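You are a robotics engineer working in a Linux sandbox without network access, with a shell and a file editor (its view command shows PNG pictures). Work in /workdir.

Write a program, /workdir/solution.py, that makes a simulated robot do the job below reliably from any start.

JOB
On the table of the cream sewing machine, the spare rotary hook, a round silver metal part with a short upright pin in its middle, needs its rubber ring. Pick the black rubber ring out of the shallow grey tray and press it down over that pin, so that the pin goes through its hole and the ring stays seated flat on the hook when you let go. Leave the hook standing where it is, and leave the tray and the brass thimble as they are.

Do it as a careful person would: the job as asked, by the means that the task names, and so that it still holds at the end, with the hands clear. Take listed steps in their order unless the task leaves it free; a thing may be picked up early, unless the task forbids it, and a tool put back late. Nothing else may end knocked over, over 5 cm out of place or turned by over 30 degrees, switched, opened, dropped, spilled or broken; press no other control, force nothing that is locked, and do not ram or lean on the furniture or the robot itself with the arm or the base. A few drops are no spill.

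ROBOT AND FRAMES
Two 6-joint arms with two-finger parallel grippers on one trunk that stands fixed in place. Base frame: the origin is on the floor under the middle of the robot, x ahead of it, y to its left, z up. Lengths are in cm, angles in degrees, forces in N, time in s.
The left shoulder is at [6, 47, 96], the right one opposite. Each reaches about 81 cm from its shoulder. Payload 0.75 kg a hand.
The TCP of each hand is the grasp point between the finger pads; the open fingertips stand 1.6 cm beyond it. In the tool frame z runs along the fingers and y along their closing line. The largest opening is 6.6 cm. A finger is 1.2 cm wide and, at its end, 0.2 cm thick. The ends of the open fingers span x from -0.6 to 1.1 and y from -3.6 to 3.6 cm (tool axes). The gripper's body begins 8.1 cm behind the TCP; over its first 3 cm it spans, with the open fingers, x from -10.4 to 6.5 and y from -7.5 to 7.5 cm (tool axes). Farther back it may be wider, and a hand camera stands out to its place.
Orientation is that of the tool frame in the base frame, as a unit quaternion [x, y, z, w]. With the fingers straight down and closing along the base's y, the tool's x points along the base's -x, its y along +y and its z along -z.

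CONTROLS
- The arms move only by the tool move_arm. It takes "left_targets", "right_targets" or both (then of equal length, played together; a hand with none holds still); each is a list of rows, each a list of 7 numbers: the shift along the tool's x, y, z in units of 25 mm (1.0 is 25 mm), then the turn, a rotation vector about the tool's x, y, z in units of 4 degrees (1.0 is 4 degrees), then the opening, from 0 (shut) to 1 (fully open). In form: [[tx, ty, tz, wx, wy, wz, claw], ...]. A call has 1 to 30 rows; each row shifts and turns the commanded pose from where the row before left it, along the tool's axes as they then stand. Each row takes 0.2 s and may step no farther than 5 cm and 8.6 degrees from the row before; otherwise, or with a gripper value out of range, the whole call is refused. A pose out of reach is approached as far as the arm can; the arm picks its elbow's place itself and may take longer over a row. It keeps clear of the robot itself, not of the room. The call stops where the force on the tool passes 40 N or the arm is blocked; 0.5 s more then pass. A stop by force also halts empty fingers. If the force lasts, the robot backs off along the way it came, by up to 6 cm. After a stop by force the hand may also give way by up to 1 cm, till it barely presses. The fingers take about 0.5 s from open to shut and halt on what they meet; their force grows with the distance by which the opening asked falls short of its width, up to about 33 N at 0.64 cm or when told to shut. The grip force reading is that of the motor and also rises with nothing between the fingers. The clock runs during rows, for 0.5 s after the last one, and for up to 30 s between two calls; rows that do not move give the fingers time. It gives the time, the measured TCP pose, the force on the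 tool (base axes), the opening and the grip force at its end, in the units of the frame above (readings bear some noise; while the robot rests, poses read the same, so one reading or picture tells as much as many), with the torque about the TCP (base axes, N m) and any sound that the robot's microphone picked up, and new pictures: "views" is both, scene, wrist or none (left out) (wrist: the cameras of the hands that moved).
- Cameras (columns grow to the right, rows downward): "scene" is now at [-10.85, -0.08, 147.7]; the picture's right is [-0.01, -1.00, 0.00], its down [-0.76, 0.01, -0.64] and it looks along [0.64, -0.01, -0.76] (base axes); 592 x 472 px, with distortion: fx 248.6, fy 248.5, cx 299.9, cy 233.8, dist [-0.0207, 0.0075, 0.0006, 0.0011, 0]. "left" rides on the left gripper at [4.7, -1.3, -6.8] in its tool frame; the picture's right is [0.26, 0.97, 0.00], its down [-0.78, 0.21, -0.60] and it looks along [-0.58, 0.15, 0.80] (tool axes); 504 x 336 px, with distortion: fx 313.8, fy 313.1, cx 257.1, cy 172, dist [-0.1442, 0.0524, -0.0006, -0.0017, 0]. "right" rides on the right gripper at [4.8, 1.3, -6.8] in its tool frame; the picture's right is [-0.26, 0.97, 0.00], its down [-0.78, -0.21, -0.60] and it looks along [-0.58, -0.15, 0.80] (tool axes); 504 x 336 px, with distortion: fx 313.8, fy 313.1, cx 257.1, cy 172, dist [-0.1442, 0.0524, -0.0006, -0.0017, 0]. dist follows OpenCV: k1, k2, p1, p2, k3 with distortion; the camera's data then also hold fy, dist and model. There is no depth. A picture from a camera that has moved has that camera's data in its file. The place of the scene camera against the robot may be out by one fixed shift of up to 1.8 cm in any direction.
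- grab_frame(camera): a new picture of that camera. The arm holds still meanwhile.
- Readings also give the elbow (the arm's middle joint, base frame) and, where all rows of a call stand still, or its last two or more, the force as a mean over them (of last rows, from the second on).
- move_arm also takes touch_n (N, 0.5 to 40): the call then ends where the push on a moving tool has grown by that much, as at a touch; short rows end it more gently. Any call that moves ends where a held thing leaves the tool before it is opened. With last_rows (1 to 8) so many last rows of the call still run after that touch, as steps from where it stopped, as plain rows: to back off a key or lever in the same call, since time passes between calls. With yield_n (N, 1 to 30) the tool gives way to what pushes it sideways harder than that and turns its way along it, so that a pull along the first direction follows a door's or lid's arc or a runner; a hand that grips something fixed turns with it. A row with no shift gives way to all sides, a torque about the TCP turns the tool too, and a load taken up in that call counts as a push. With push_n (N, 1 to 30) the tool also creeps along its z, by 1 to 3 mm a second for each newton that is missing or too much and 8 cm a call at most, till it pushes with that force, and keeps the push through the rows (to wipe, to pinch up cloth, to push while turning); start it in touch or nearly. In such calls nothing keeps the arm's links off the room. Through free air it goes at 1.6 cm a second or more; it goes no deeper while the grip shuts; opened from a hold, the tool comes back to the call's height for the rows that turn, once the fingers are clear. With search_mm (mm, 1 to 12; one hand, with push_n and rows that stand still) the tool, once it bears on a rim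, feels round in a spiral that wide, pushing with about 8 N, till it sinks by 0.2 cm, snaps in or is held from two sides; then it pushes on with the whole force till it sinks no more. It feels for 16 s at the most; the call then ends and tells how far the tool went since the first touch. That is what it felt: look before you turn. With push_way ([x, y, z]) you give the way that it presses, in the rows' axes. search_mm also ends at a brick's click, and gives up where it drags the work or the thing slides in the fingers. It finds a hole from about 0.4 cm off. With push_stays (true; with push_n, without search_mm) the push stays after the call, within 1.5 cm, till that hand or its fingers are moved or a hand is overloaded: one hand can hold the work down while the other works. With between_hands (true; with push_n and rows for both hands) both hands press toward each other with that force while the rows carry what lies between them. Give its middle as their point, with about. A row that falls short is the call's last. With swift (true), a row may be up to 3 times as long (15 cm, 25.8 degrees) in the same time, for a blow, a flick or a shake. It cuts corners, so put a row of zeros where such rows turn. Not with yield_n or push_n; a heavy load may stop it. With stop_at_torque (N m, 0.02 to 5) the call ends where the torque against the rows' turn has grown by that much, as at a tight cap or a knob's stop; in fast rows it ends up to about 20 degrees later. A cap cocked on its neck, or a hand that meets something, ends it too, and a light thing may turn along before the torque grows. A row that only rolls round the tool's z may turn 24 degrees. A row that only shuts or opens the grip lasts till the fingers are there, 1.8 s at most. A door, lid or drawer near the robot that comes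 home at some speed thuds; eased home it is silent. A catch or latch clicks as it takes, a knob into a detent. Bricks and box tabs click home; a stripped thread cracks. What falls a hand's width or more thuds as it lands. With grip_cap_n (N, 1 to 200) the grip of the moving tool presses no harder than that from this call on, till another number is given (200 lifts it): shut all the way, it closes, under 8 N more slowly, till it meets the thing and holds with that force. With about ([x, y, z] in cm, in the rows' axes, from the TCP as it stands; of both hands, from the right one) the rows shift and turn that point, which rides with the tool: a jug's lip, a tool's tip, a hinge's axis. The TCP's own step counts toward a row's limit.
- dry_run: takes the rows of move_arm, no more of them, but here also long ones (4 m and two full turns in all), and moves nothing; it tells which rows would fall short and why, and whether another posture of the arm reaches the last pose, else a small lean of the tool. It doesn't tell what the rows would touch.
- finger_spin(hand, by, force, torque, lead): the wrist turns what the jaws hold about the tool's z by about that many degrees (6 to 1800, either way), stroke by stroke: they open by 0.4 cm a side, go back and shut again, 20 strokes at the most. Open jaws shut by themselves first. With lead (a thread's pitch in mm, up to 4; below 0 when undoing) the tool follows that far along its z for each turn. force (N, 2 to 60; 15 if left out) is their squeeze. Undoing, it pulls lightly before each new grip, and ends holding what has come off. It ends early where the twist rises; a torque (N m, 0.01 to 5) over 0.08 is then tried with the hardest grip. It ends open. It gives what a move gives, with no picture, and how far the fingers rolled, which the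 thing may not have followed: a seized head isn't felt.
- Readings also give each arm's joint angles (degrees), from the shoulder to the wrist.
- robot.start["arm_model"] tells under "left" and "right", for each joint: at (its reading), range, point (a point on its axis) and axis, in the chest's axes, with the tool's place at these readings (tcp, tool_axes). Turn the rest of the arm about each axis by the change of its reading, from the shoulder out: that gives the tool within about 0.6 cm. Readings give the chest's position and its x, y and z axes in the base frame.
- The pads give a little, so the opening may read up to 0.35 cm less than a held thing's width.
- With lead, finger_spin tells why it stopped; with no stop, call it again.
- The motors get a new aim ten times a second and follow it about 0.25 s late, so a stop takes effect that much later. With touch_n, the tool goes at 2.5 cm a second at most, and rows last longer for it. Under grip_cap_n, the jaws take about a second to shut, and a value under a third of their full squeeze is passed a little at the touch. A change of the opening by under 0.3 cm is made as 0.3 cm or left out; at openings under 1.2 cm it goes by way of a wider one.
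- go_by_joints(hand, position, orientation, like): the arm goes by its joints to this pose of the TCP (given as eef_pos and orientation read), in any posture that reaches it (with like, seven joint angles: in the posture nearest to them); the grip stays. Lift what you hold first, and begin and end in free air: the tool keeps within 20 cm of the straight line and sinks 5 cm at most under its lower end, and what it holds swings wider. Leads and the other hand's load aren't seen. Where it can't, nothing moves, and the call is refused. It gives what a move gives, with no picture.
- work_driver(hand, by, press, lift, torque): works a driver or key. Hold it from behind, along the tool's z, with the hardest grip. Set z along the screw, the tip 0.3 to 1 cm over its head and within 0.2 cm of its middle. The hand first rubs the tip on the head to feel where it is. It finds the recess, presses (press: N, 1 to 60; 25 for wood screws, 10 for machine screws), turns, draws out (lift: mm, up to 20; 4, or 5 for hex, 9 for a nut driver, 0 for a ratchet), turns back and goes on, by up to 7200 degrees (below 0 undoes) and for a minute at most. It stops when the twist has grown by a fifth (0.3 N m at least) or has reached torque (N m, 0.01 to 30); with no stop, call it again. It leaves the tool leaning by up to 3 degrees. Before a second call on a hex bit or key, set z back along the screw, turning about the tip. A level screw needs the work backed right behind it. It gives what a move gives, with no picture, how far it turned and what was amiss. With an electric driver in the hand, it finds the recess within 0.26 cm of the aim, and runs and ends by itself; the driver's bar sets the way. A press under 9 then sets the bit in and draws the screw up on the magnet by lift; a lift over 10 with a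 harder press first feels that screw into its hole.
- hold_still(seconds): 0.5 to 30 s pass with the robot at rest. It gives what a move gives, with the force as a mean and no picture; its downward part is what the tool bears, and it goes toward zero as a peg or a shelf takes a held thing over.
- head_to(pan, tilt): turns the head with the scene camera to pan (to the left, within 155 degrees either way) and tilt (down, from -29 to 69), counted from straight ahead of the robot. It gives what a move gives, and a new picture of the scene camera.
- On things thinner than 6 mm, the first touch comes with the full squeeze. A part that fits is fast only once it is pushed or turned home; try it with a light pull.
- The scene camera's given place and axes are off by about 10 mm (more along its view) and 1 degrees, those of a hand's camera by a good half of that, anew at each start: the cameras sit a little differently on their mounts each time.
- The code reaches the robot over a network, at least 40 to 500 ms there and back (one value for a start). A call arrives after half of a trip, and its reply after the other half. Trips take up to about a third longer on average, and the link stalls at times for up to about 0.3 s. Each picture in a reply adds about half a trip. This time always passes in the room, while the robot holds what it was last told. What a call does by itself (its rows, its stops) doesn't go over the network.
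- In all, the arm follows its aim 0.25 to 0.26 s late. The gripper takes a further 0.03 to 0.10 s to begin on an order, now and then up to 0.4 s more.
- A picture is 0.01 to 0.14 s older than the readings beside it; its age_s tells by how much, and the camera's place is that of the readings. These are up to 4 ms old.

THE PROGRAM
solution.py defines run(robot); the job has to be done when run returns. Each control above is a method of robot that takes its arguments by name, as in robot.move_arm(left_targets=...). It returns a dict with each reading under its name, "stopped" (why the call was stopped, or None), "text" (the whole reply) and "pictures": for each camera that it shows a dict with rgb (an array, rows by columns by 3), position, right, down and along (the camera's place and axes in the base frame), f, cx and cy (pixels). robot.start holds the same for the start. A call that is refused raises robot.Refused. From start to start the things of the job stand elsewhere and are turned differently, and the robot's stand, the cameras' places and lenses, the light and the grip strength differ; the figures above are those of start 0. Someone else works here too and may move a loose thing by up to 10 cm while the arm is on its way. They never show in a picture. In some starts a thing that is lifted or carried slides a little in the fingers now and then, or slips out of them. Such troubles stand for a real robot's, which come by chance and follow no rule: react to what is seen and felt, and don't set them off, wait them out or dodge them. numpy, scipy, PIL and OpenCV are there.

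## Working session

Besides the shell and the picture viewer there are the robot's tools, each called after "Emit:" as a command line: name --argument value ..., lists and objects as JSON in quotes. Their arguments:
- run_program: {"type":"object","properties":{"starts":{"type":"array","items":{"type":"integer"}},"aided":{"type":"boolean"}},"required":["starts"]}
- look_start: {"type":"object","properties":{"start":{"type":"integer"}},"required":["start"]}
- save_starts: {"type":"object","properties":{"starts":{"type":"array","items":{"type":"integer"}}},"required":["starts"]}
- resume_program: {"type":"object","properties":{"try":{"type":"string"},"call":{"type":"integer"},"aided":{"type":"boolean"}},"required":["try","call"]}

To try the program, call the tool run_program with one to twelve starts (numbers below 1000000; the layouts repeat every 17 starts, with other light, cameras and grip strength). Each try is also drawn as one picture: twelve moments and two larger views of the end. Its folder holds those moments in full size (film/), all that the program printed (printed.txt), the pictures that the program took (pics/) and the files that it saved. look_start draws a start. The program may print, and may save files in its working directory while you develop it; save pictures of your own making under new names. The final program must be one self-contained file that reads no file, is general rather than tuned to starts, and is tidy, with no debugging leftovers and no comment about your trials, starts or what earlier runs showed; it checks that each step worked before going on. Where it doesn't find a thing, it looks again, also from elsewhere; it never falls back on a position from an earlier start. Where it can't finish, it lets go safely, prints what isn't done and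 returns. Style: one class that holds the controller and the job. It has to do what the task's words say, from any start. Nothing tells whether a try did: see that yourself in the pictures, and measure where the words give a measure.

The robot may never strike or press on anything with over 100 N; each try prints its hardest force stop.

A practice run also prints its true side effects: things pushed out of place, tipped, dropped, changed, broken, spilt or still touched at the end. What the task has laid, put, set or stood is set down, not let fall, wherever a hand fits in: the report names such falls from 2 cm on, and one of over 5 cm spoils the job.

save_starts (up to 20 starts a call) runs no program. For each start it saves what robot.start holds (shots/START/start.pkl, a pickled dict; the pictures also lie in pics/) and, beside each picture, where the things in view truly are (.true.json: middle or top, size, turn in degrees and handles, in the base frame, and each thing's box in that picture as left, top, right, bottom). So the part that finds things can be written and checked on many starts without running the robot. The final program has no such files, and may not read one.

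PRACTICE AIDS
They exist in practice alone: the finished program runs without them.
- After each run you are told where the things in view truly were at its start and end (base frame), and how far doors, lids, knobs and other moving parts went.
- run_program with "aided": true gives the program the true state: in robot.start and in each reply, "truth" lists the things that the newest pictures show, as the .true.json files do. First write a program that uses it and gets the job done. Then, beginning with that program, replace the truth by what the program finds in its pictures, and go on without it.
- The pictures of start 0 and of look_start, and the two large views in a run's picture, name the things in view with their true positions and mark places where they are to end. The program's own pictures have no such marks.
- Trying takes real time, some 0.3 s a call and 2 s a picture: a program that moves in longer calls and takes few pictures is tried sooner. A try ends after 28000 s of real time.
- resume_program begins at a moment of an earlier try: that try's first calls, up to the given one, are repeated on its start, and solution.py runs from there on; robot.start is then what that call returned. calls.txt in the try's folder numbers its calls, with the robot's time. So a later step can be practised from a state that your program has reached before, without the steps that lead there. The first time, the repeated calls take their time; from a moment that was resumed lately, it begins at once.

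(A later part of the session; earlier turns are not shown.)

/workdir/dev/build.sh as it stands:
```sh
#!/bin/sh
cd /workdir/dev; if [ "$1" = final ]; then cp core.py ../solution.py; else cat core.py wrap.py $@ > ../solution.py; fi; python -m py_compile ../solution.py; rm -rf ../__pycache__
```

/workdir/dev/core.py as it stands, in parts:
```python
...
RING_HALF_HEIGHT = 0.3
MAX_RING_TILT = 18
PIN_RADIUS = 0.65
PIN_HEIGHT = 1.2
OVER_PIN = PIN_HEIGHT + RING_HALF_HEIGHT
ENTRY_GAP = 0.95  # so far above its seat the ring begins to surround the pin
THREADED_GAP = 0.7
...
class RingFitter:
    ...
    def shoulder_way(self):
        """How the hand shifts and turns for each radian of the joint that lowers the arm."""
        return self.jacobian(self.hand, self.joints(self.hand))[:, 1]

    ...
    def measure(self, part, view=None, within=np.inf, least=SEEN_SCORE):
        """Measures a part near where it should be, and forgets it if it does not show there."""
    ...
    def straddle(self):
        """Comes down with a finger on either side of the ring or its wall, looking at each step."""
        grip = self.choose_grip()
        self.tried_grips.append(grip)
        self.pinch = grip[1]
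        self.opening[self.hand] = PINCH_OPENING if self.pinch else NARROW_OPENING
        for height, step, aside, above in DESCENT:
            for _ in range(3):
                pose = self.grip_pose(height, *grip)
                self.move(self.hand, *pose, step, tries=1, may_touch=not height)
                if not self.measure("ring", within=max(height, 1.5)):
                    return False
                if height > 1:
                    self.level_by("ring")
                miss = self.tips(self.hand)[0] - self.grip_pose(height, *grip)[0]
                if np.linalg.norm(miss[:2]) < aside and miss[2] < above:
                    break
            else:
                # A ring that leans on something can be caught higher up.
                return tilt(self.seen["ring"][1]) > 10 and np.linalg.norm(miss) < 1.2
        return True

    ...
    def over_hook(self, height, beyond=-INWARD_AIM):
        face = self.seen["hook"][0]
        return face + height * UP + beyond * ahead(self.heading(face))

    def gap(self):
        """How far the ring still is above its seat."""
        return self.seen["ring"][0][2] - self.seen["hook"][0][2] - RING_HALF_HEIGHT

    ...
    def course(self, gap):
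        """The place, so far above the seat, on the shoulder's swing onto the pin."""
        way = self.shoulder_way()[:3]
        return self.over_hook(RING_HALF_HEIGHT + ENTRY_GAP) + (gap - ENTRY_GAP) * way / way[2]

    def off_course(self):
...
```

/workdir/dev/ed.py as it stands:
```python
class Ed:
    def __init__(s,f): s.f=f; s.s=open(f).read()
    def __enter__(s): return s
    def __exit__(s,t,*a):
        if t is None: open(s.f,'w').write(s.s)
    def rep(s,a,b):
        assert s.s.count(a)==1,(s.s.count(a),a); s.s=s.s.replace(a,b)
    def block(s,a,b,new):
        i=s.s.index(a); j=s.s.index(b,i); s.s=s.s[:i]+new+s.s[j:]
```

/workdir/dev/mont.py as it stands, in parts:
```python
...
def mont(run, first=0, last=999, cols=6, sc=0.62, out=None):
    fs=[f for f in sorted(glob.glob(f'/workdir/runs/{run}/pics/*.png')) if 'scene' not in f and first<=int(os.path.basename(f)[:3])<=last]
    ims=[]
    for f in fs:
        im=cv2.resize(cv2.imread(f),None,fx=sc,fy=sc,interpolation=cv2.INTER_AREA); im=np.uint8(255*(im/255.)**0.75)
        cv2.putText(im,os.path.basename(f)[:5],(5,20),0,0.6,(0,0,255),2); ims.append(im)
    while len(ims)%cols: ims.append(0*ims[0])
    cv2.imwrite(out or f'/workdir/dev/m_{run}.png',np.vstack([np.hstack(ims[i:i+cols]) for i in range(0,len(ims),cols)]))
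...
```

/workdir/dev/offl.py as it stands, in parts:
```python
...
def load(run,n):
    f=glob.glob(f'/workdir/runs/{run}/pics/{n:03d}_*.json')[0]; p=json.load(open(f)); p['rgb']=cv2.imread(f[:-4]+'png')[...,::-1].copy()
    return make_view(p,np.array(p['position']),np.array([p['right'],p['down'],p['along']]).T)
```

```bash
cd /workdir/dev && cp core.py core_v025.py && python3 - <<'EOF'
from ed import Ed
with Ed('core.py') as e:
    e.rep('''        way = self.shoulder_way()[:3]
        return self.over_hook(RING_HALF_HEIGHT + ENTRY_GAP) + (gap - ENTRY_GAP) * way / way[2]
''','''        way, threaded = self.shoulder_way()[:3], self.over_hook(RING_HALF_HEIGHT + THREADED_GAP)
        return threaded + (gap - THREADED_GAP) * way / way[2]
''')
    e.rep('''                if not self.measure("ring", within=max(height, 1.5)):
                    return False
''','''                if not self.measure("ring", within=max(height, 1.5)):
                    return False
                if self.gap() < -HOOK_HEIGHT - 0.8:
                    # That would be under the table top, so one of the two parts is mistaken.
                    self.seen.clear()
                    return False
''')
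    e.rep('''PIN_RADIUS = 0.65
''','''HOOK_HEIGHT = 1.6
PIN_RADIUS = 0.65
''')
EOF
awk 'length>100{print FILENAME": "FNR}' core.py; python3 - <<'EOF'
import pickle, glob, numpy as np
# measured gap of the ring in the tray during straddle, all logged runs
G=[]
for d in sorted(glob.glob('/workdir/runs/0[2-4]*_*')):
    try: LOG,moves=pickle.load(open(d+'/log.pkl','rb'))
    except Exception: continue
    hz=None
    for e in LOG:
        fr=[f[2][0] for f in e['fits'] if f[0]=='ring' and f[2]]; fh=[f[2][0] for f in e['fits'] if f[0]=='hook' and f[2]]
        if fh and e['tag'] in('inspect','carry'): hz=fh[0][1][0][2]
        if e['tag']=='straddle' and fr and hz: G.append((fr[-1][1][0][2]-hz-.3,fr[-1][0],d[14:]))
G.sort(); print(len(G)); print(*[(round(a,2),round(float(b),2),c) for a,b,c in G[:25]],sep='\n'); print(np.percentile([g[0] for g in G],[1,5,25,50]))
EOF
```

```text
865
(np.float64(-3.67), 0.43, '040_start302')
(np.float64(-3.24), 0.41, '040_start302')
(np.float64(-1.77), 0.94, '021_start8')
(np.float64(-1.76), 0.96, '021_start8')
(np.float64(-1.76), 0.94, '021_start8')
(np.float64(-1.73), 0.95, '021_start8')
(np.float64(-1.72), 0.82, '031_start131')
(np.float64(-1.71), 0.78, '031_start131')
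(np.float64(-1.7), 0.8, '021_start12')
(np.float64(-1.7), 0.78, '031_start131')
(np.float64(-1.69), 0.94, '021_start8')
(np.float64(-1.68), 0.83, '021_start12')
(np.float64(-1.67), 0.81, '021_start12')
(np.float64(-1.67), 0.81, '021_start12')
(np.float64(-1.66), 0.82, '021_start12')
(np.float64(-1.65), 0.92, '022_start4')
(np.float64(-1.65), 0.88, '022_start4')
(np.float64(-1.65), 0.92, '022_start4')
(np.float64(-1.65), 0.92, '021_start8')
(np.float64(-1.61), 0.72, '021_start12')
(np.float64(-1.59), 0.85, '021_start3')
(np.float64(-1.58), 0.88, '021_start3')
(np.float64(-1.57), 0.85, '021_start3')
(np.float64(-1.57), 0.84, '021_start3')
(np.float64(-1.56), 0.78, '021_start12')
[-1.69736771 -1.46700708 -1.25355091 -1.12974509]
```

```bash
cd /workdir/dev && ./build.sh final && cmp core.py ../solution.py && wc -l ../solution.py
```

```text
909 ../solution.py
```

Emit:
run_program --starts '[400,401,402,403,404,405,406,407,408,409,410,411]'

```text
start 400: the program ran to its end; ended at 84 s after 48 calls; force stops 0; side effects: none; picture: runs/041_start400/film.png
truly, at the start (base frame, cm): new winder tyre middle [49.2, 0.0, 73.7], turned -90.0 degrees; new rotary hook middle [39.6, 11.3, 74.4], turned -172.0 degrees; label tray middle [49.2, 0.0, 73.5], turned 0.0 degrees; new thimble middle [42.2, -16.0, 74.0], turned -90.0 degrees; coverstitch machine foot lifter middle [69.9, -1.3, 92.2], turned to 70.0 degrees (shut 0.0, open 70.0); coverstitch machine presser foot middle [72.0, -8.5, 86.3], slid to 1.2 (shut 0.0, open 1.2); coverstitch machine needle bar middle [72.0, -10.0, 88.6], slid to 0.0 (shut 0.0, open 2.4)
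truly, at the end (base frame, cm): new winder tyre middle [39.4, 11.3, 74.9], turned -89.0 degrees; new rotary hook middle [39.6, 11.3, 74.4], turned -172.0 degrees; new thimble middle [42.2, -16.0, 74.0], turned -90.0 degrees
truly, parts that move: coverstitch machine foot lifter turns from 0 (shut) to 70 (open) degrees: 70 at the start, 70 to 70 on the way, 70 at the end; coverstitch machine presser foot slides from 0 (shut) to 12 (open) mm: 12 at the start, 12 to 12 on the way, 12 at the end; coverstitch machine needle bar slides from 0 (shut) to 24 (open) mm: 0 at the start, 0 to 0 on the way, 0 at the end; coverstitch machine looper cover turns from 0 (shut) to 85 (open) degrees: 0 at the start, 0 to 0 on the way, 0 at the end; coverstitch machine first tension knob turns from 0 (shut) to 180 (open) degrees: 90 at the start, 90 to 90 on the way, 90 at the end; coverstitch machine feed dog slides from -6 (shut) to 6 (open) mm: 0 at the start, 0 to 0 on the way, 0 at the end
The ring is seated on the hook.

start 401: the program ran to its end; ended at 114 s after 53 calls; force stops 0; side effects: none; picture: runs/041_start401/film.png
truly, at the start (base frame, cm): new winder tyre middle [54.0, -7.4, 73.7], turned -90.0 degrees; new rotary hook middle [36.1, 0.2, 74.4], turned -141.0 degrees; new thimble middle [47.0, -23.4, 74.0], turned -90.0 degrees; label tray middle [54.0, -7.4, 73.5], turned 0.0 degrees; coverstitch machine needle bar middle [72.0, -10.0, 88.6], slid to 0.0 (shut 0.0, open 2.4); coverstitch machine foot lifter middle [69.9, -1.3, 92.2], turned to 70.0 degrees (shut 0.0, open 70.0); coverstitch machine presser foot middle [72.0, -8.5, 86.3], slid to 1.2 (shut 0.0, open 1.2); coverstitch machine feed dog middle [72.0, -9.9, 81.6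], slid to 0.0 (shut -0.6, open 0.6); coverstitch machine first tension knob middle [81.0, -14.1, 100.5], turned to 90.0 degrees (shut 0.0, open 180.0)
truly, at the end (base frame, cm): new winder tyre middle [36.0, 0.2, 74.9], turned -72.0 degrees; new rotary hook middle [36.1, 0.2, 74.4], turned -141.0 degrees; new thimble middle [47.0, -23.4, 74.0], turned -90.0 degrees; label tray middle [54.0, -7.4, 73.5], turned 0.0 degrees
truly, parts that move: coverstitch machine needle bar slides from 0 (shut) to 24 (open) mm: 0 at the start, 0 to 0 on the way, 0 at the end; coverstitch machine foot lifter turns from 0 (shut) to 70 (open) degrees: 70 at the start, 70 to 70 on the way, 70 at the end; coverstitch machine presser foot slides from 0 (shut) to 12 (open) mm: 12 at the start, 12 to 12 on the way, 12 at the end; coverstitch machine feed dog slides from -6 (shut) to 6 (open) mm: 0 at the start, 0 to 0 on the way, 0 at the end; coverstitch machine first tension knob turns from 0 (shut) to 180 (open) degrees: 90 at the start, 90 to 90 on the way, 90 at the end; coverstitch machine looper cover turns from 0 (shut) to 85 (open) degrees: 0 at the start, 0 to 0 on the way, 0 at the end; coverstitch machine second tension knob turns from 0 (shut) to 180 (open) degrees: 90 at the start, 90 to 90 on the way, 90 at the end
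The ring is seated on the hook.

start 402: the program ran to its end; ended at 92 s after 50 calls; force stops 0; side effects: none; picture: runs/041_start402/film.png
truly, at the start (base frame, cm): new winder tyre middle [50.9, 5.0, 73.7], turned -90.0 degrees; new rotary hook middle [42.5, 2.7, 74.4], turned -159.0 degrees; label tray middle [50.9, 5.0, 73.5], turned 0.0 degrees; new thimble middle [43.9, -11.0, 74.0], turned -90.0 degrees; coverstitch machine foot lifter middle [69.9, 3.7, 92.2], turned to 70.0 degrees (shut 0.0, open 70.0); coverstitch machine presser foot middle [72.0, -3.5, 86.3], slid to 1.2 (shut 0.0, open 1.2); coverstitch machine needle bar middle [72.0, -5.0, 88.6], slid to 0.0 (shut 0.0, open 2.4)
truly, at the end (base frame, cm): new winder tyre middle [42.5, 2.6, 74.9], turned -98.0 degrees; new rotary hook middle [42.5, 2.7, 74.4], turned -159.0 degrees; new thimble middle [43.9, -11.0, 74.0], turned -90.0 degrees; label tray middle [50.9, 5.0, 73.5], turned 0.0 degrees
truly, parts that move: coverstitch machine foot lifter turns from 0 (shut) to 70 (open) degrees: 70 at the start, 70 to 70 on the way, 70 at the end; coverstitch machine presser foot slides from 0 (shut) to 12 (open) mm: 12 at the start, 12 to 12 on the way, 12 at the end; coverstitch machine needle bar slides from 0 (shut) to 24 (open) mm: 0 at the start, 0 to 0 on the way, 0 at the end; coverstitch machine feed dog slides from -6 (shut) to 6 (open) mm: 0 at the start, 0 to 0 on the way, 0 at the end; coverstitch machine first tension knob turns from 0 (shut) to 180 (open) degrees: 90 at the start, 90 to 90 on the way, 90 at the end; coverstitch machine looper cover turns from 0 (shut) to 85 (open) degrees: 0 at the start, 0 to 0 on the way, 0 at the end; coverstitch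 machine second tension knob turns from 0 (shut) to 180 (open) degrees: 90 at the start, 90 to 90 on the way, 90 at the end
The ring is seated on the hook.

start 403: the program ran to its end; ended at 98 s after 50 calls; force stops 0; side effects: none; picture: runs/041_start403/film.png
truly, at the start (base frame, cm): new winder tyre middle [53.0, -5.0, 73.7], turned -90.0 degrees; new rotary hook middle [31.5, -2.9, 74.4], turned -100.0 degrees; label tray middle [53.0, -5.0, 73.5], turned 0.0 degrees; coverstitch machine foot lifter middle [64.9, -6.3, 92.2], turned to 70.0 degrees (shut 0.0, open 70.0); new thimble middle [46.0, -21.0, 74.0], turned -90.0 degrees; coverstitch machine presser foot middle [67.0, -13.5, 86.3], slid to 1.2 (shut 0.0, open 1.2); coverstitch machine needle bar middle [67.0, -15.0, 88.6], slid to 0.0 (shut 0.0, open 2.4)
truly, at the end (base frame, cm): new winder tyre middle [31.5, -2.9, 74.9], turned -72.0 degrees; new rotary hook middle [31.5, -2.9, 74.4], turned -100.0 degrees; new thimble middle [46.0, -21.0, 74.0], turned -90.0 degrees; coverstitch machine presser foot middle [67.0, -13.5, 86.3], slid to 1.2 (shut 0.0, open 1.2); label tray middle [53.0, -5.0, 73.5], turned 0.0 degrees; coverstitch machine foot lifter middle [64.9, -6.3, 92.2], turned to 70.0 degrees (shut 0.0, open 70.0)
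truly, parts that move: coverstitch machine foot lifter turns from 0 (shut) to 70 (open) degrees: 70 at the start, 70 to 70 on the way, 70 at the end; coverstitch machine presser foot slides from 0 (shut) to 12 (open) mm: 12 at the start, 12 to 12 on the way, 12 at the end; coverstitch machine needle bar slides from 0 (shut) to 24 (open) mm: 0 at the start, 0 to 0 on the way, 0 at the end; coverstitch machine feed dog slides from -6 (shut) to 6 (open) mm: 0 at the start, 0 to 0 on the way, 0 at the end
The ring is seated on the hook.

start 404: the program ran to its end; ended at 153 s after 71 calls; force stops 0; side effects: none; picture: runs/041_start404/film.png
truly, at the start (base frame, cm): new winder tyre middle [54.0, 2.2, 73.7], turned -90.0 degrees; new rotary hook middle [36.0, -7.4, 74.4], turned -24.0 degrees; label tray middle [54.0, 2.2, 73.5], turned 0.0 degrees; new thimble middle [47.0, -13.8, 74.0], turned -90.0 degrees; coverstitch machine foot lifter middle [69.9, -6.3, 92.2], turned to 70.0 degrees (shut 0.0, open 70.0); coverstitch machine needle bar middle [72.0, -15.0, 88.6], slid to 0.0 (shut 0.0, open 2.4); coverstitch machine presser foot middle [72.0, -13.5, 86.3], slid to 1.2 (shut 0.0, open 1.2); coverstitch machine feed dog middle [72.0, -14.9, 81.6], slid to 0.0 (shut -0.6, open 0.6)
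truly, at the end (base frame, cm): new winder tyre middle [36.2, -7.6, 74.9], turned -108.0 degrees; new rotary hook middle [36.1, -7.5, 74.4], turned -23.0 degrees; new thimble middle [47.0, -13.8, 74.0], turned -90.0 degrees
truly, parts that move: coverstitch machine foot lifter turns from 0 (shut) to 70 (open) degrees: 70 at the start, 70 to 70 on the way, 70 at the end; coverstitch machine needle bar slides from 0 (shut) to 24 (open) mm: 0 at the start, 0 to 0 on the way, 0 at the end; coverstitch machine presser foot slides from 0 (shut) to 12 (open) mm: 12 at the start, 12 to 12 on the way, 12 at the end; coverstitch machine feed dog slides from -6 (shut) to 6 (open) mm: 0 at the start, 0 to 0 on the way, 0 at the end; coverstitch machine looper cover turns from 0 (shut) to 85 (open) degrees: 0 at the start, 0 to 0 on the way, 0 at the end
The ring is seated on the hook.

start 405: the program ran to its end; ended at 326 s after 148 calls; force stops 0; side effects: none; picture: runs/041_start405/film.png
truly, at the start (base frame, cm): new winder tyre middle [49.0, -3.5, 73.7], turned -90.0 degrees; new rotary hook middle [39.9, -0.7, 74.4], turned 24.0 degrees; new thimble middle [42.0, -19.5, 74.0], turned -90.0 degrees; label tray middle [49.0, -3.5, 73.5], turned 0.0 degrees; coverstitch machine needle bar middle [67.0, -10.0, 88.6], slid to 0.0 (shut 0.0, open 2.4); coverstitch machine foot lifter middle [64.9, -1.3, 92.2], turned to 70.0 degrees (shut 0.0, open 70.0); coverstitch machine presser foot middle [67.0, -8.5, 86.3], slid to 1.2 (shut 0.0, open 1.2); coverstitch machine feed dog middle [67.0, -9.9, 81.6], slid to 0.0 (shut -0.6, open 0.6); coverstitch machine first tension knob middle [76.0, -14.1, 100.5], turned to 90.0 degrees (shut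 0.0, open 180.0)
truly, at the end (base frame, cm): new winder tyre middle [41.6, 0.2, 74.2], turned -50.0 degrees; new rotary hook middle [39.9, -0.7, 74.4], turned 24.0 degrees; new thimble middle [42.0, -19.5, 74.0], turned -90.0 degrees; label tray middle [49.0, -3.5, 73.5], turned 0.0 degrees
truly, parts that move: coverstitch machine needle bar slides from 0 (shut) to 24 (open) mm: 0 at the start, 0 to 0 on the way, 0 at the end; coverstitch machine foot lifter turns from 0 (shut) to 70 (open) degrees: 70 at the start, 70 to 70 on the way, 70 at the end; coverstitch machine presser foot slides from 0 (shut) to 12 (open) mm: 12 at the start, 12 to 12 on the way, 12 at the end; coverstitch machine feed dog slides from -6 (shut) to 6 (open) mm: 0 at the start, 0 to 0 on the way, 0 at the end; coverstitch machine first tension knob turns from 0 (shut) to 180 (open) degrees: 90 at the start, 90 to 90 on the way, 90 at the end; coverstitch machine looper cover turns from 0 (shut) to 85 (open) degrees: 0 at the start, 0 to 0 on the way, 0 at the end; coverstitch machine stitch dial turns from 0 (shut) to 140 (open) degrees: 70 at the start, 70 to 70 on the way, 70 at the end
Not done: the ring could not be found.

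start 406: the program ran to its end; ended at 102 s after 51 calls; force stops 0; side effects: none; picture: runs/041_start406/film.png
truly, at the start (base frame, cm): new winder tyre middle [44.0, 13.8, 73.7], turned -90.0 degrees; new rotary hook middle [30.4, 4.1, 74.4], turned 80.0 degrees; label tray middle [44.0, 13.8, 73.5], turned 0.0 degrees; new thimble middle [37.0, -2.2, 74.0], turned -90.0 degrees; coverstitch machine foot lifter middle [59.9, -1.3, 92.2], turned to 70.0 degrees (shut 0.0, open 70.0); coverstitch machine presser foot middle [62.0, -8.5, 86.3], slid to 1.2 (shut 0.0, open 1.2)
truly, at the end (base frame, cm): new winder tyre middle [30.5, 4.0, 74.9], turned -110.0 degrees; new rotary hook middle [30.4, 4.2, 74.4], turned 78.0 degrees; label tray middle [44.0, 13.8, 73.5], turned 0.0 degrees; new thimble middle [37.0, -2.2, 74.0], turned -90.0 degrees; coverstitch machine presser foot middle [62.0, -8.5, 86.3], slid to 1.2 (shut 0.0, open 1.2); coverstitch machine feed dog middle [62.0, -9.9, 81.6], slid to 0.0 (shut -0.6, open 0.6); coverstitch machine foot lifter middle [59.9, -1.3, 92.2], turned to 70.0 degrees (shut 0.0, open 70.0)
truly, parts that move: coverstitch machine foot lifter turns from 0 (shut) to 70 (open) degrees: 70 at the start, 70 to 70 on the way, 70 at the end; coverstitch machine presser foot slides from 0 (shut) to 12 (open) mm: 12 at the start, 12 to 12 on the way, 12 at the end; coverstitch machine needle bar slides from 0 (shut) to 24 (open) mm: 0 at the start, 0 to 0 on the way, 0 at the end; coverstitch machine feed dog slides from -6 (shut) to 6 (open) mm: 0 at the start, 0 to 0 on the way, 0 at the end; coverstitch machine looper cover turns from 0 (shut) to 85 (open) degrees: 0 at the start, 0 to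 0 on the way, 0 at the end
The ring is seated on the hook.

start 407: the program ran to its end; ended at 97 s after 49 calls; force stops 0; side effects: none; picture: runs/041_start407/film.png
truly, at the start (base frame, cm): new winder tyre middle [54.0, -5.2, 73.7], turned -90.0 degrees; new rotary hook middle [39.5, -11.5, 74.4], turned 114.0 degrees; new thimble middle [47.0, -21.2, 74.0], turned -90.0 degrees; label tray middle [54.0, -5.2, 73.5], turned 0.0 degrees; coverstitch machine foot lifter middle [69.9, -1.3, 92.2], turned to 70.0 degrees (shut 0.0, open 70.0); coverstitch machine needle bar middle [72.0, -10.0, 88.6], slid to 0.0 (shut 0.0, open 2.4); coverstitch machine presser foot middle [72.0, -8.5, 86.3], slid to 1.2 (shut 0.0, open 1.2)
truly, at the end (base frame, cm): new winder tyre middle [39.4, -11.2, 74.9], turned -82.0 degrees; new rotary hook middle [39.3, -11.2, 74.4], turned 113.0 degrees; new thimble middle [47.0, -21.2, 74.0], turned -90.0 degrees; label tray middle [54.0, -5.3, 73.5], turned 0.0 degrees
truly, parts that move: coverstitch machine foot lifter turns from 0 (shut) to 70 (open) degrees: 70 at the start, 70 to 70 on the way, 70 at the end; coverstitch machine needle bar slides from 0 (shut) to 24 (open) mm: 0 at the start, 0 to 0 on the way, 0 at the end; coverstitch machine presser foot slides from 0 (shut) to 12 (open) mm: 12 at the start, 12 to 12 on the way, 12 at the end; coverstitch machine feed dog slides from -6 (shut) to 6 (open) mm: 0 at the start, 0 to 0 on the way, 0 at the end; coverstitch machine first tension knob turns from 0 (shut) to 180 (open) degrees: 90 at the start, 90 to 90 on the way, 90 at the end; coverstitch machine looper cover turns from 0 (shut) to 85 (open) degrees: 0 at the start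, 0 to 0 on the way, 0 at the end
The ring is seated on the hook.

start 408: the program ran to its end; ended at 87 s after 46 calls; force stops 0; side effects: none; picture: runs/041_start408/film.png
truly, at the start (base frame, cm): new winder tyre middle [49.0, -7.7, 73.7], turned -90.0 degrees; new rotary hook middle [30.6, -14.9, 74.4], turned -157.0 degrees; new thimble middle [42.0, -23.7, 74.0], turned -90.0 degrees; coverstitch machine foot lifter middle [64.9, -1.3, 92.2], turned to 70.0 degrees (shut 0.0, open 70.0); label tray middle [49.0, -7.7, 73.5], turned 0.0 degrees; coverstitch machine presser foot middle [67.0, -8.5, 86.3], slid to 1.2 (shut 0.0, open 1.2); coverstitch machine first tension knob middle [76.0, -14.1, 100.5], turned to 90.0 degrees (shut 0.0, open 180.0)
truly, at the end (base frame, cm): new winder tyre middle [30.8, -14.9, 74.9], turned -81.0 degrees; new rotary hook middle [30.6, -15.0, 74.4], turned -157.0 degrees; new thimble middle [42.0, -23.7, 74.0], turned -90.0 degrees; label tray middle [49.0, -7.7, 73.5], turned 0.0 degrees
truly, parts that move: coverstitch machine foot lifter turns from 0 (shut) to 70 (open) degrees: 70 at the start, 70 to 70 on the way, 70 at the end; coverstitch machine presser foot slides from 0 (shut) to 12 (open) mm: 12 at the start, 12 to 12 on the way, 12 at the end; coverstitch machine first tension knob turns from 0 (shut) to 180 (open) degrees: 90 at the start, 90 to 90 on the way, 90 at the end; coverstitch machine feed dog slides from -6 (shut) to 6 (open) mm: 0 at the start, 0 to 0 on the way, 0 at the end; coverstitch machine looper cover turns from 0 (shut) to 85 (open) degrees: 0 at the start, 0 to 0 on the way, 0 at the end
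The ring is seated on the hook.

start 409: the program ran to its end; ended at 176 s after 94 calls; force stops 0; side effects: none; picture: runs/041_start409/film.png
truly, at the start (base frame, cm): new winder tyre middle [39.0, 5.0, 73.7], turned -90.0 degrees; new rotary hook middle [28.5, 17.0, 74.4], turned 95.0 degrees; new thimble middle [32.0, -11.0, 74.0], turned -90.0 degrees; label tray middle [39.0, 5.0, 73.5], turned 0.0 degrees; coverstitch machine foot lifter middle [59.9, 3.7, 92.2], turned to 70.0 degrees (shut 0.0, open 70.0); coverstitch machine needle bar middle [62.0, -5.0, 88.6], slid to 0.0 (shut 0.0, open 2.4); coverstitch machine presser foot middle [62.0, -3.5, 86.3], slid to 1.2 (shut 0.0, open 1.2); coverstitch machine feed dog middle [62.0, -4.9, 81.6], slid to 0.0 (shut -0.6, open 0.6); coverstitch machine first tension knob middle [71.0, -9.1, 100.5], turned to 90.0 degrees (shut 0.0, open 180.0); coverstitch machine second tension knob middle [76.0, -9.1, 100.2], turned to 90.0 degrees (shut 0.0, open 180.0)
truly, at the end (base frame, cm): new winder tyre middle [28.3, 16.9, 74.9], turned -69.0 degrees; new rotary hook middle [28.2, 17.0, 74.4], turned 93.0 degrees; new thimble middle [32.0, -11.0, 74.0], turned -90.0 degrees; label tray middle [39.0, 5.0, 73.5], turned 0.0 degrees; coverstitch machine foot lifter middle [59.9, 3.7, 92.2], turned to 70.0 degrees (shut 0.0, open 70.0); coverstitch machine needle bar middle [62.0, -5.0, 88.6], slid to 0.0 (shut 0.0, open 2.4)
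truly, parts that move: coverstitch machine foot lifter turns from 0 (shut) to 70 (open) degrees: 70 at the start, 70 to 70 on the way, 70 at the end; coverstitch machine needle bar slides from 0 (shut) to 24 (open) mm: 0 at the start, 0 to 0 on the way, 0 at the end; coverstitch machine presser foot slides from 0 (shut) to 12 (open) mm: 12 at the start, 12 to 12 on the way, 12 at the end; coverstitch machine feed dog slides from -6 (shut) to 6 (open) mm: 0 at the start, 0 to 0 on the way, 0 at the end; coverstitch machine first tension knob turns from 0 (shut) to 180 (open) degrees: 90 at the start, 90 to 90 on the way, 90 at the end; coverstitch machine second tension knob turns from 0 (shut) to 180 (open) degrees: 90 at the start, 90 to 90 on the way, 90 at the end; coverstitch machine looper cover turns from 0 (shut) to 85 (open) degrees: 0 at the start, 0 to 0 on the way, 0 at the end
The ring is seated on the hook.

start 410: the program ran to its end; ended at 78 s after 44 calls; force stops 0; side effects: none; picture: runs/041_start410/film.png
truly, at the start (base frame, cm): new winder tyre middle [49.0, 11.4, 73.7], turned -90.0 degrees; new rotary hook middle [39.7, 20.7, 74.4], turned -158.0 degrees; label tray middle [49.0, 11.4, 73.5], turned 0.0 degrees
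truly, at the end (base frame, cm): new winder tyre middle [39.6, 21.0, 74.9], turned -100.0 degrees; new rotary hook middle [39.8, 21.0, 74.4], turned -159.0 degrees; label tray middle [49.0, 11.4, 73.5], turned 0.0 degrees; new thimble middle [42.0, -4.6, 74.0], turned -90.0 degrees
truly, parts that move: coverstitch machine foot lifter turns from 0 (shut) to 70 (open) degrees: 70 at the start, 70 to 70 on the way, 70 at the end; coverstitch machine presser foot slides from 0 (shut) to 12 (open) mm: 12 at the start, 12 to 12 on the way, 12 at the end; coverstitch machine first tension knob turns from 0 (shut) to 180 (open) degrees: 90 at the start, 90 to 90 on the way, 90 at the end; coverstitch machine looper cover turns from 0 (shut) to 85 (open) degrees: 0 at the start, 0 to 0 on the way, 0 at the end
The ring is seated on the hook.

start 411: the program ran to its end; ended at 79 s after 44 calls; force stops 0; side effects: none; picture: runs/041_start411/film.png
truly, at the start (base frame, cm): new winder tyre middle [44.0, 3.3, 73.7], turned -90.0 degrees; new rotary hook middle [31.2, 14.8, 74.4], turned -137.0 degrees; coverstitch machine foot lifter middle [59.9, -6.3, 92.2], turned to 70.0 degrees (shut 0.0, open 70.0); new thimble middle [37.0, -12.7, 74.0], turned -90.0 degrees; label tray middle [44.0, 3.3, 73.5], turned 0.0 degrees; coverstitch machine needle bar middle [62.0, -15.0, 88.6], slid to 0.0 (shut 0.0, open 2.4); coverstitch machine presser foot middle [62.0, -13.5, 86.3], slid to 1.2 (shut 0.0, open 1.2)
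truly, at the end (base frame, cm): new winder tyre middle [31.3, 15.0, 74.9], turned -90.0 degrees; new rotary hook middle [31.2, 15.0, 74.4], turned -137.0 degrees; new thimble middle [37.0, -12.7, 74.0], turned -90.0 degrees; coverstitch machine needle bar middle [62.0, -15.0, 88.6], slid to 0.0 (shut 0.0, open 2.4); coverstitch machine presser foot middle [62.0, -13.5, 86.3], slid to 1.2 (shut 0.0, open 1.2); coverstitch machine foot lifter middle [59.9, -6.3, 92.2], turned to 70.0 degrees (shut 0.0, open 70.0); coverstitch machine feed dog middle [62.0, -14.9, 81.6], slid to 0.0 (shut -0.6, open 0.6); label tray middle [44.0, 3.3, 73.5], turned 0.0 degrees; coverstitch machine first tension knob middle [71.0, -19.1, 100.5], turned to 90.0 degrees (shut 0.0, open 180.0)
truly, parts that move: coverstitch machine foot lifter turns from 0 (shut) to 70 (open) degrees: 70 at the start, 70 to 70 on the way, 70 at the end; coverstitch machine needle bar slides from 0 (shut) to 24 (open) mm: 0 at the start, 0 to 0 on the way, 0 at the end; coverstitch machine presser foot slides from 0 (shut) to 12 (open) mm: 12 at the start, 12 to 12 on the way, 12 at the end; coverstitch machine feed dog slides from -6 (shut) to 6 (open) mm: 0 at the start, 0 to 0 on the way, 0 at the end; coverstitch machine first tension knob turns from 0 (shut) to 180 (open) degrees: 90 at the start, 90 to 90 on the way, 90 at the end
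The ring is seated on the hook.
```

```bash
cd /workdir && cat dev/mont.py; ls runs/041_start405/pics | head -80; python3 dev/mont.py 041_start405 9; python3 dev/mont.py 041_start409 9; cat runs/041_start405/calls.txt | cut -c1-150 | sed -n 25,75p
```

```text
import cv2, numpy as np, glob, sys, os
def mont(run, first=0, last=999, cols=6, sc=0.62, out=None):
    fs=[f for f in sorted(glob.glob(f'/workdir/runs/{run}/pics/*.png')) if 'scene' not in f and first<=int(os.path.basename(f)[:3])<=last]
    ims=[]
    for f in fs:
        im=cv2.resize(cv2.imread(f),None,fx=sc,fy=sc,interpolation=cv2.INTER_AREA); im=np.uint8(255*(im/255.)**0.75)
        cv2.putText(im,os.path.basename(f)[:5],(5,20),0,0.6,(0,0,255),2); ims.append(im)
    while len(ims)%cols: ims.append(0*ims[0])
    cv2.imwrite(out or f'/workdir/dev/m_{run}.png',np.vstack([np.hstack(ims[i:i+cols]) for i in range(0,len(ims),cols)]))
if __name__=='__main__':
    mont(sys.argv[1], *[int(a) for a in sys.argv[2:5]])
000_left.json
000_left.png
000_right.json
000_right.png
000_scene.json
000_scene.png
002_left.json
002_left.png
005_right.json
005_right.png
008_left.json
008_left.png
012_right.json
012_right.png
015_right.json
015_right.png
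017_right.json
017_right.png
021_right.json
021_right.png
024_right.json
024_right.png
026_right.json
026_right.png
027_right.json
027_right.png
030_right.json
030_right.png
032_right.json
032_right.png
035_right.json
035_right.png
037_right.json
037_right.png
047_right.json
047_right.png
050_right.json
050_right.png
054_left.json
054_left.png
057_right.json
057_right.png
059_left.json
059_left.png
062_right.json
062_right.png
064_left.json
064_left.png
067_right.json
067_right.png
069_left.json
069_left.png
072_right.json
072_right.png
074_left.json
074_left.png
077_right.json
077_right.png
079_left.json
079_left.png
082_right.json
082_right.png
084_left.json
084_left.png
087_right.json
087_right.png
089_left.json
089_left.png
092_right.json
092_right.png
094_left.json
094_left.png
096_right.json
096_right.png
099_left.json
099_left.png
101_right.json
101_right.png
103_left.json
103_left.png
25 53.0 s grab_frame
26 55.8 s move_arm
27 56.1 s grab_frame
28 59.4 s move_arm
29 59.7 s grab_frame
30 62.4 s move_arm
31 64.6 s move_arm
32 68.1 s move_arm
33 69.9 s move_arm
34 72.0 s move_arm
35 75.2 s move_arm
36 75.5 s grab_frame
37 82.2 s move_arm
38 82.5 s grab_frame
39 89.2 s move_arm
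40 91.4 s move_arm
41 91.7 s grab_frame
42 95.2 s move_arm
43 95.5 s grab_frame
44 99.4 s move_arm
45 99.7 s grab_frame
46 103.5 s move_arm
47 103.8 s grab_frame
48 108.4 s move_arm
49 108.7 s grab_frame
50 113.6 s move_arm
51 113.8 s grab_frame
52 118.1 s move_arm
53 118.4 s grab_frame
54 122.8 s move_arm
55 123.0 s grab_frame
56 126.6 s move_arm
57 126.9 s grab_frame
58 130.4 s move_arm
59 130.7 s grab_frame
60 134.5 s move_arm
61 134.8 s grab_frame
62 138.4 s move_arm
63 138.7 s grab_frame
64 143.2 s move_arm
65 143.4 s grab_frame
66 147.8 s move_arm
67 148.1 s grab_frame
68 152.2 s move_arm
69 152.5 s grab_frame
70 156.8 s move_arm
71 157.0 s grab_frame
72 160.5 s move_arm
73 160.7 s grab_frame
74 164.1 s move_arm
75 164.4 s grab_frame
```

View /workdir/runs/041_start405/film.png

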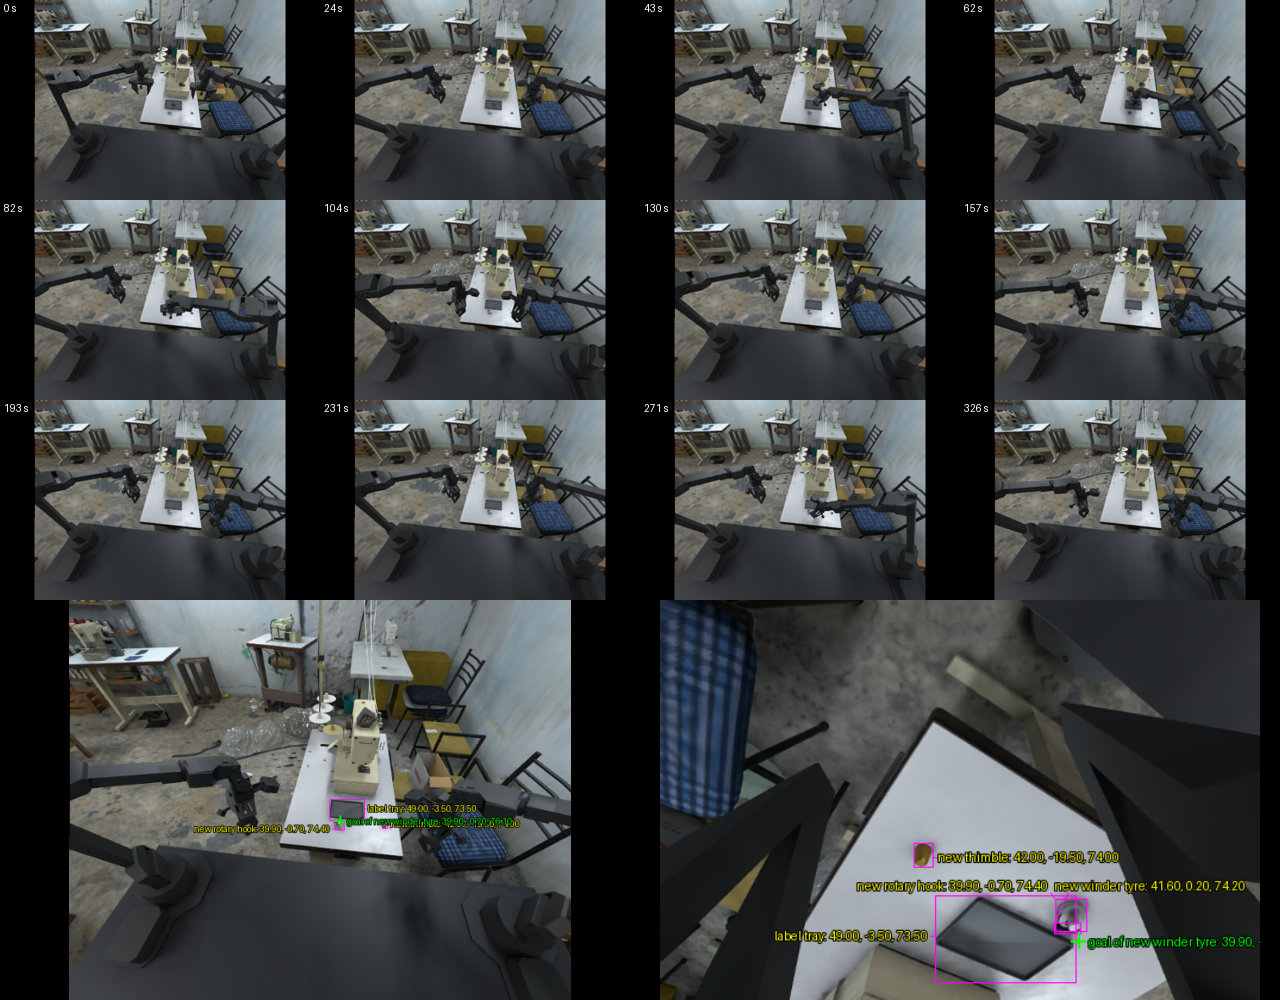

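```bash
cd /workdir && python3 -c "
import sys; sys.path.insert(0,'dev')
from mont import mont
mont('041_start405',26,69,4,0.9)
"; ls runs/041_start409/pics/*.png | wc -l
```

```text
41
```

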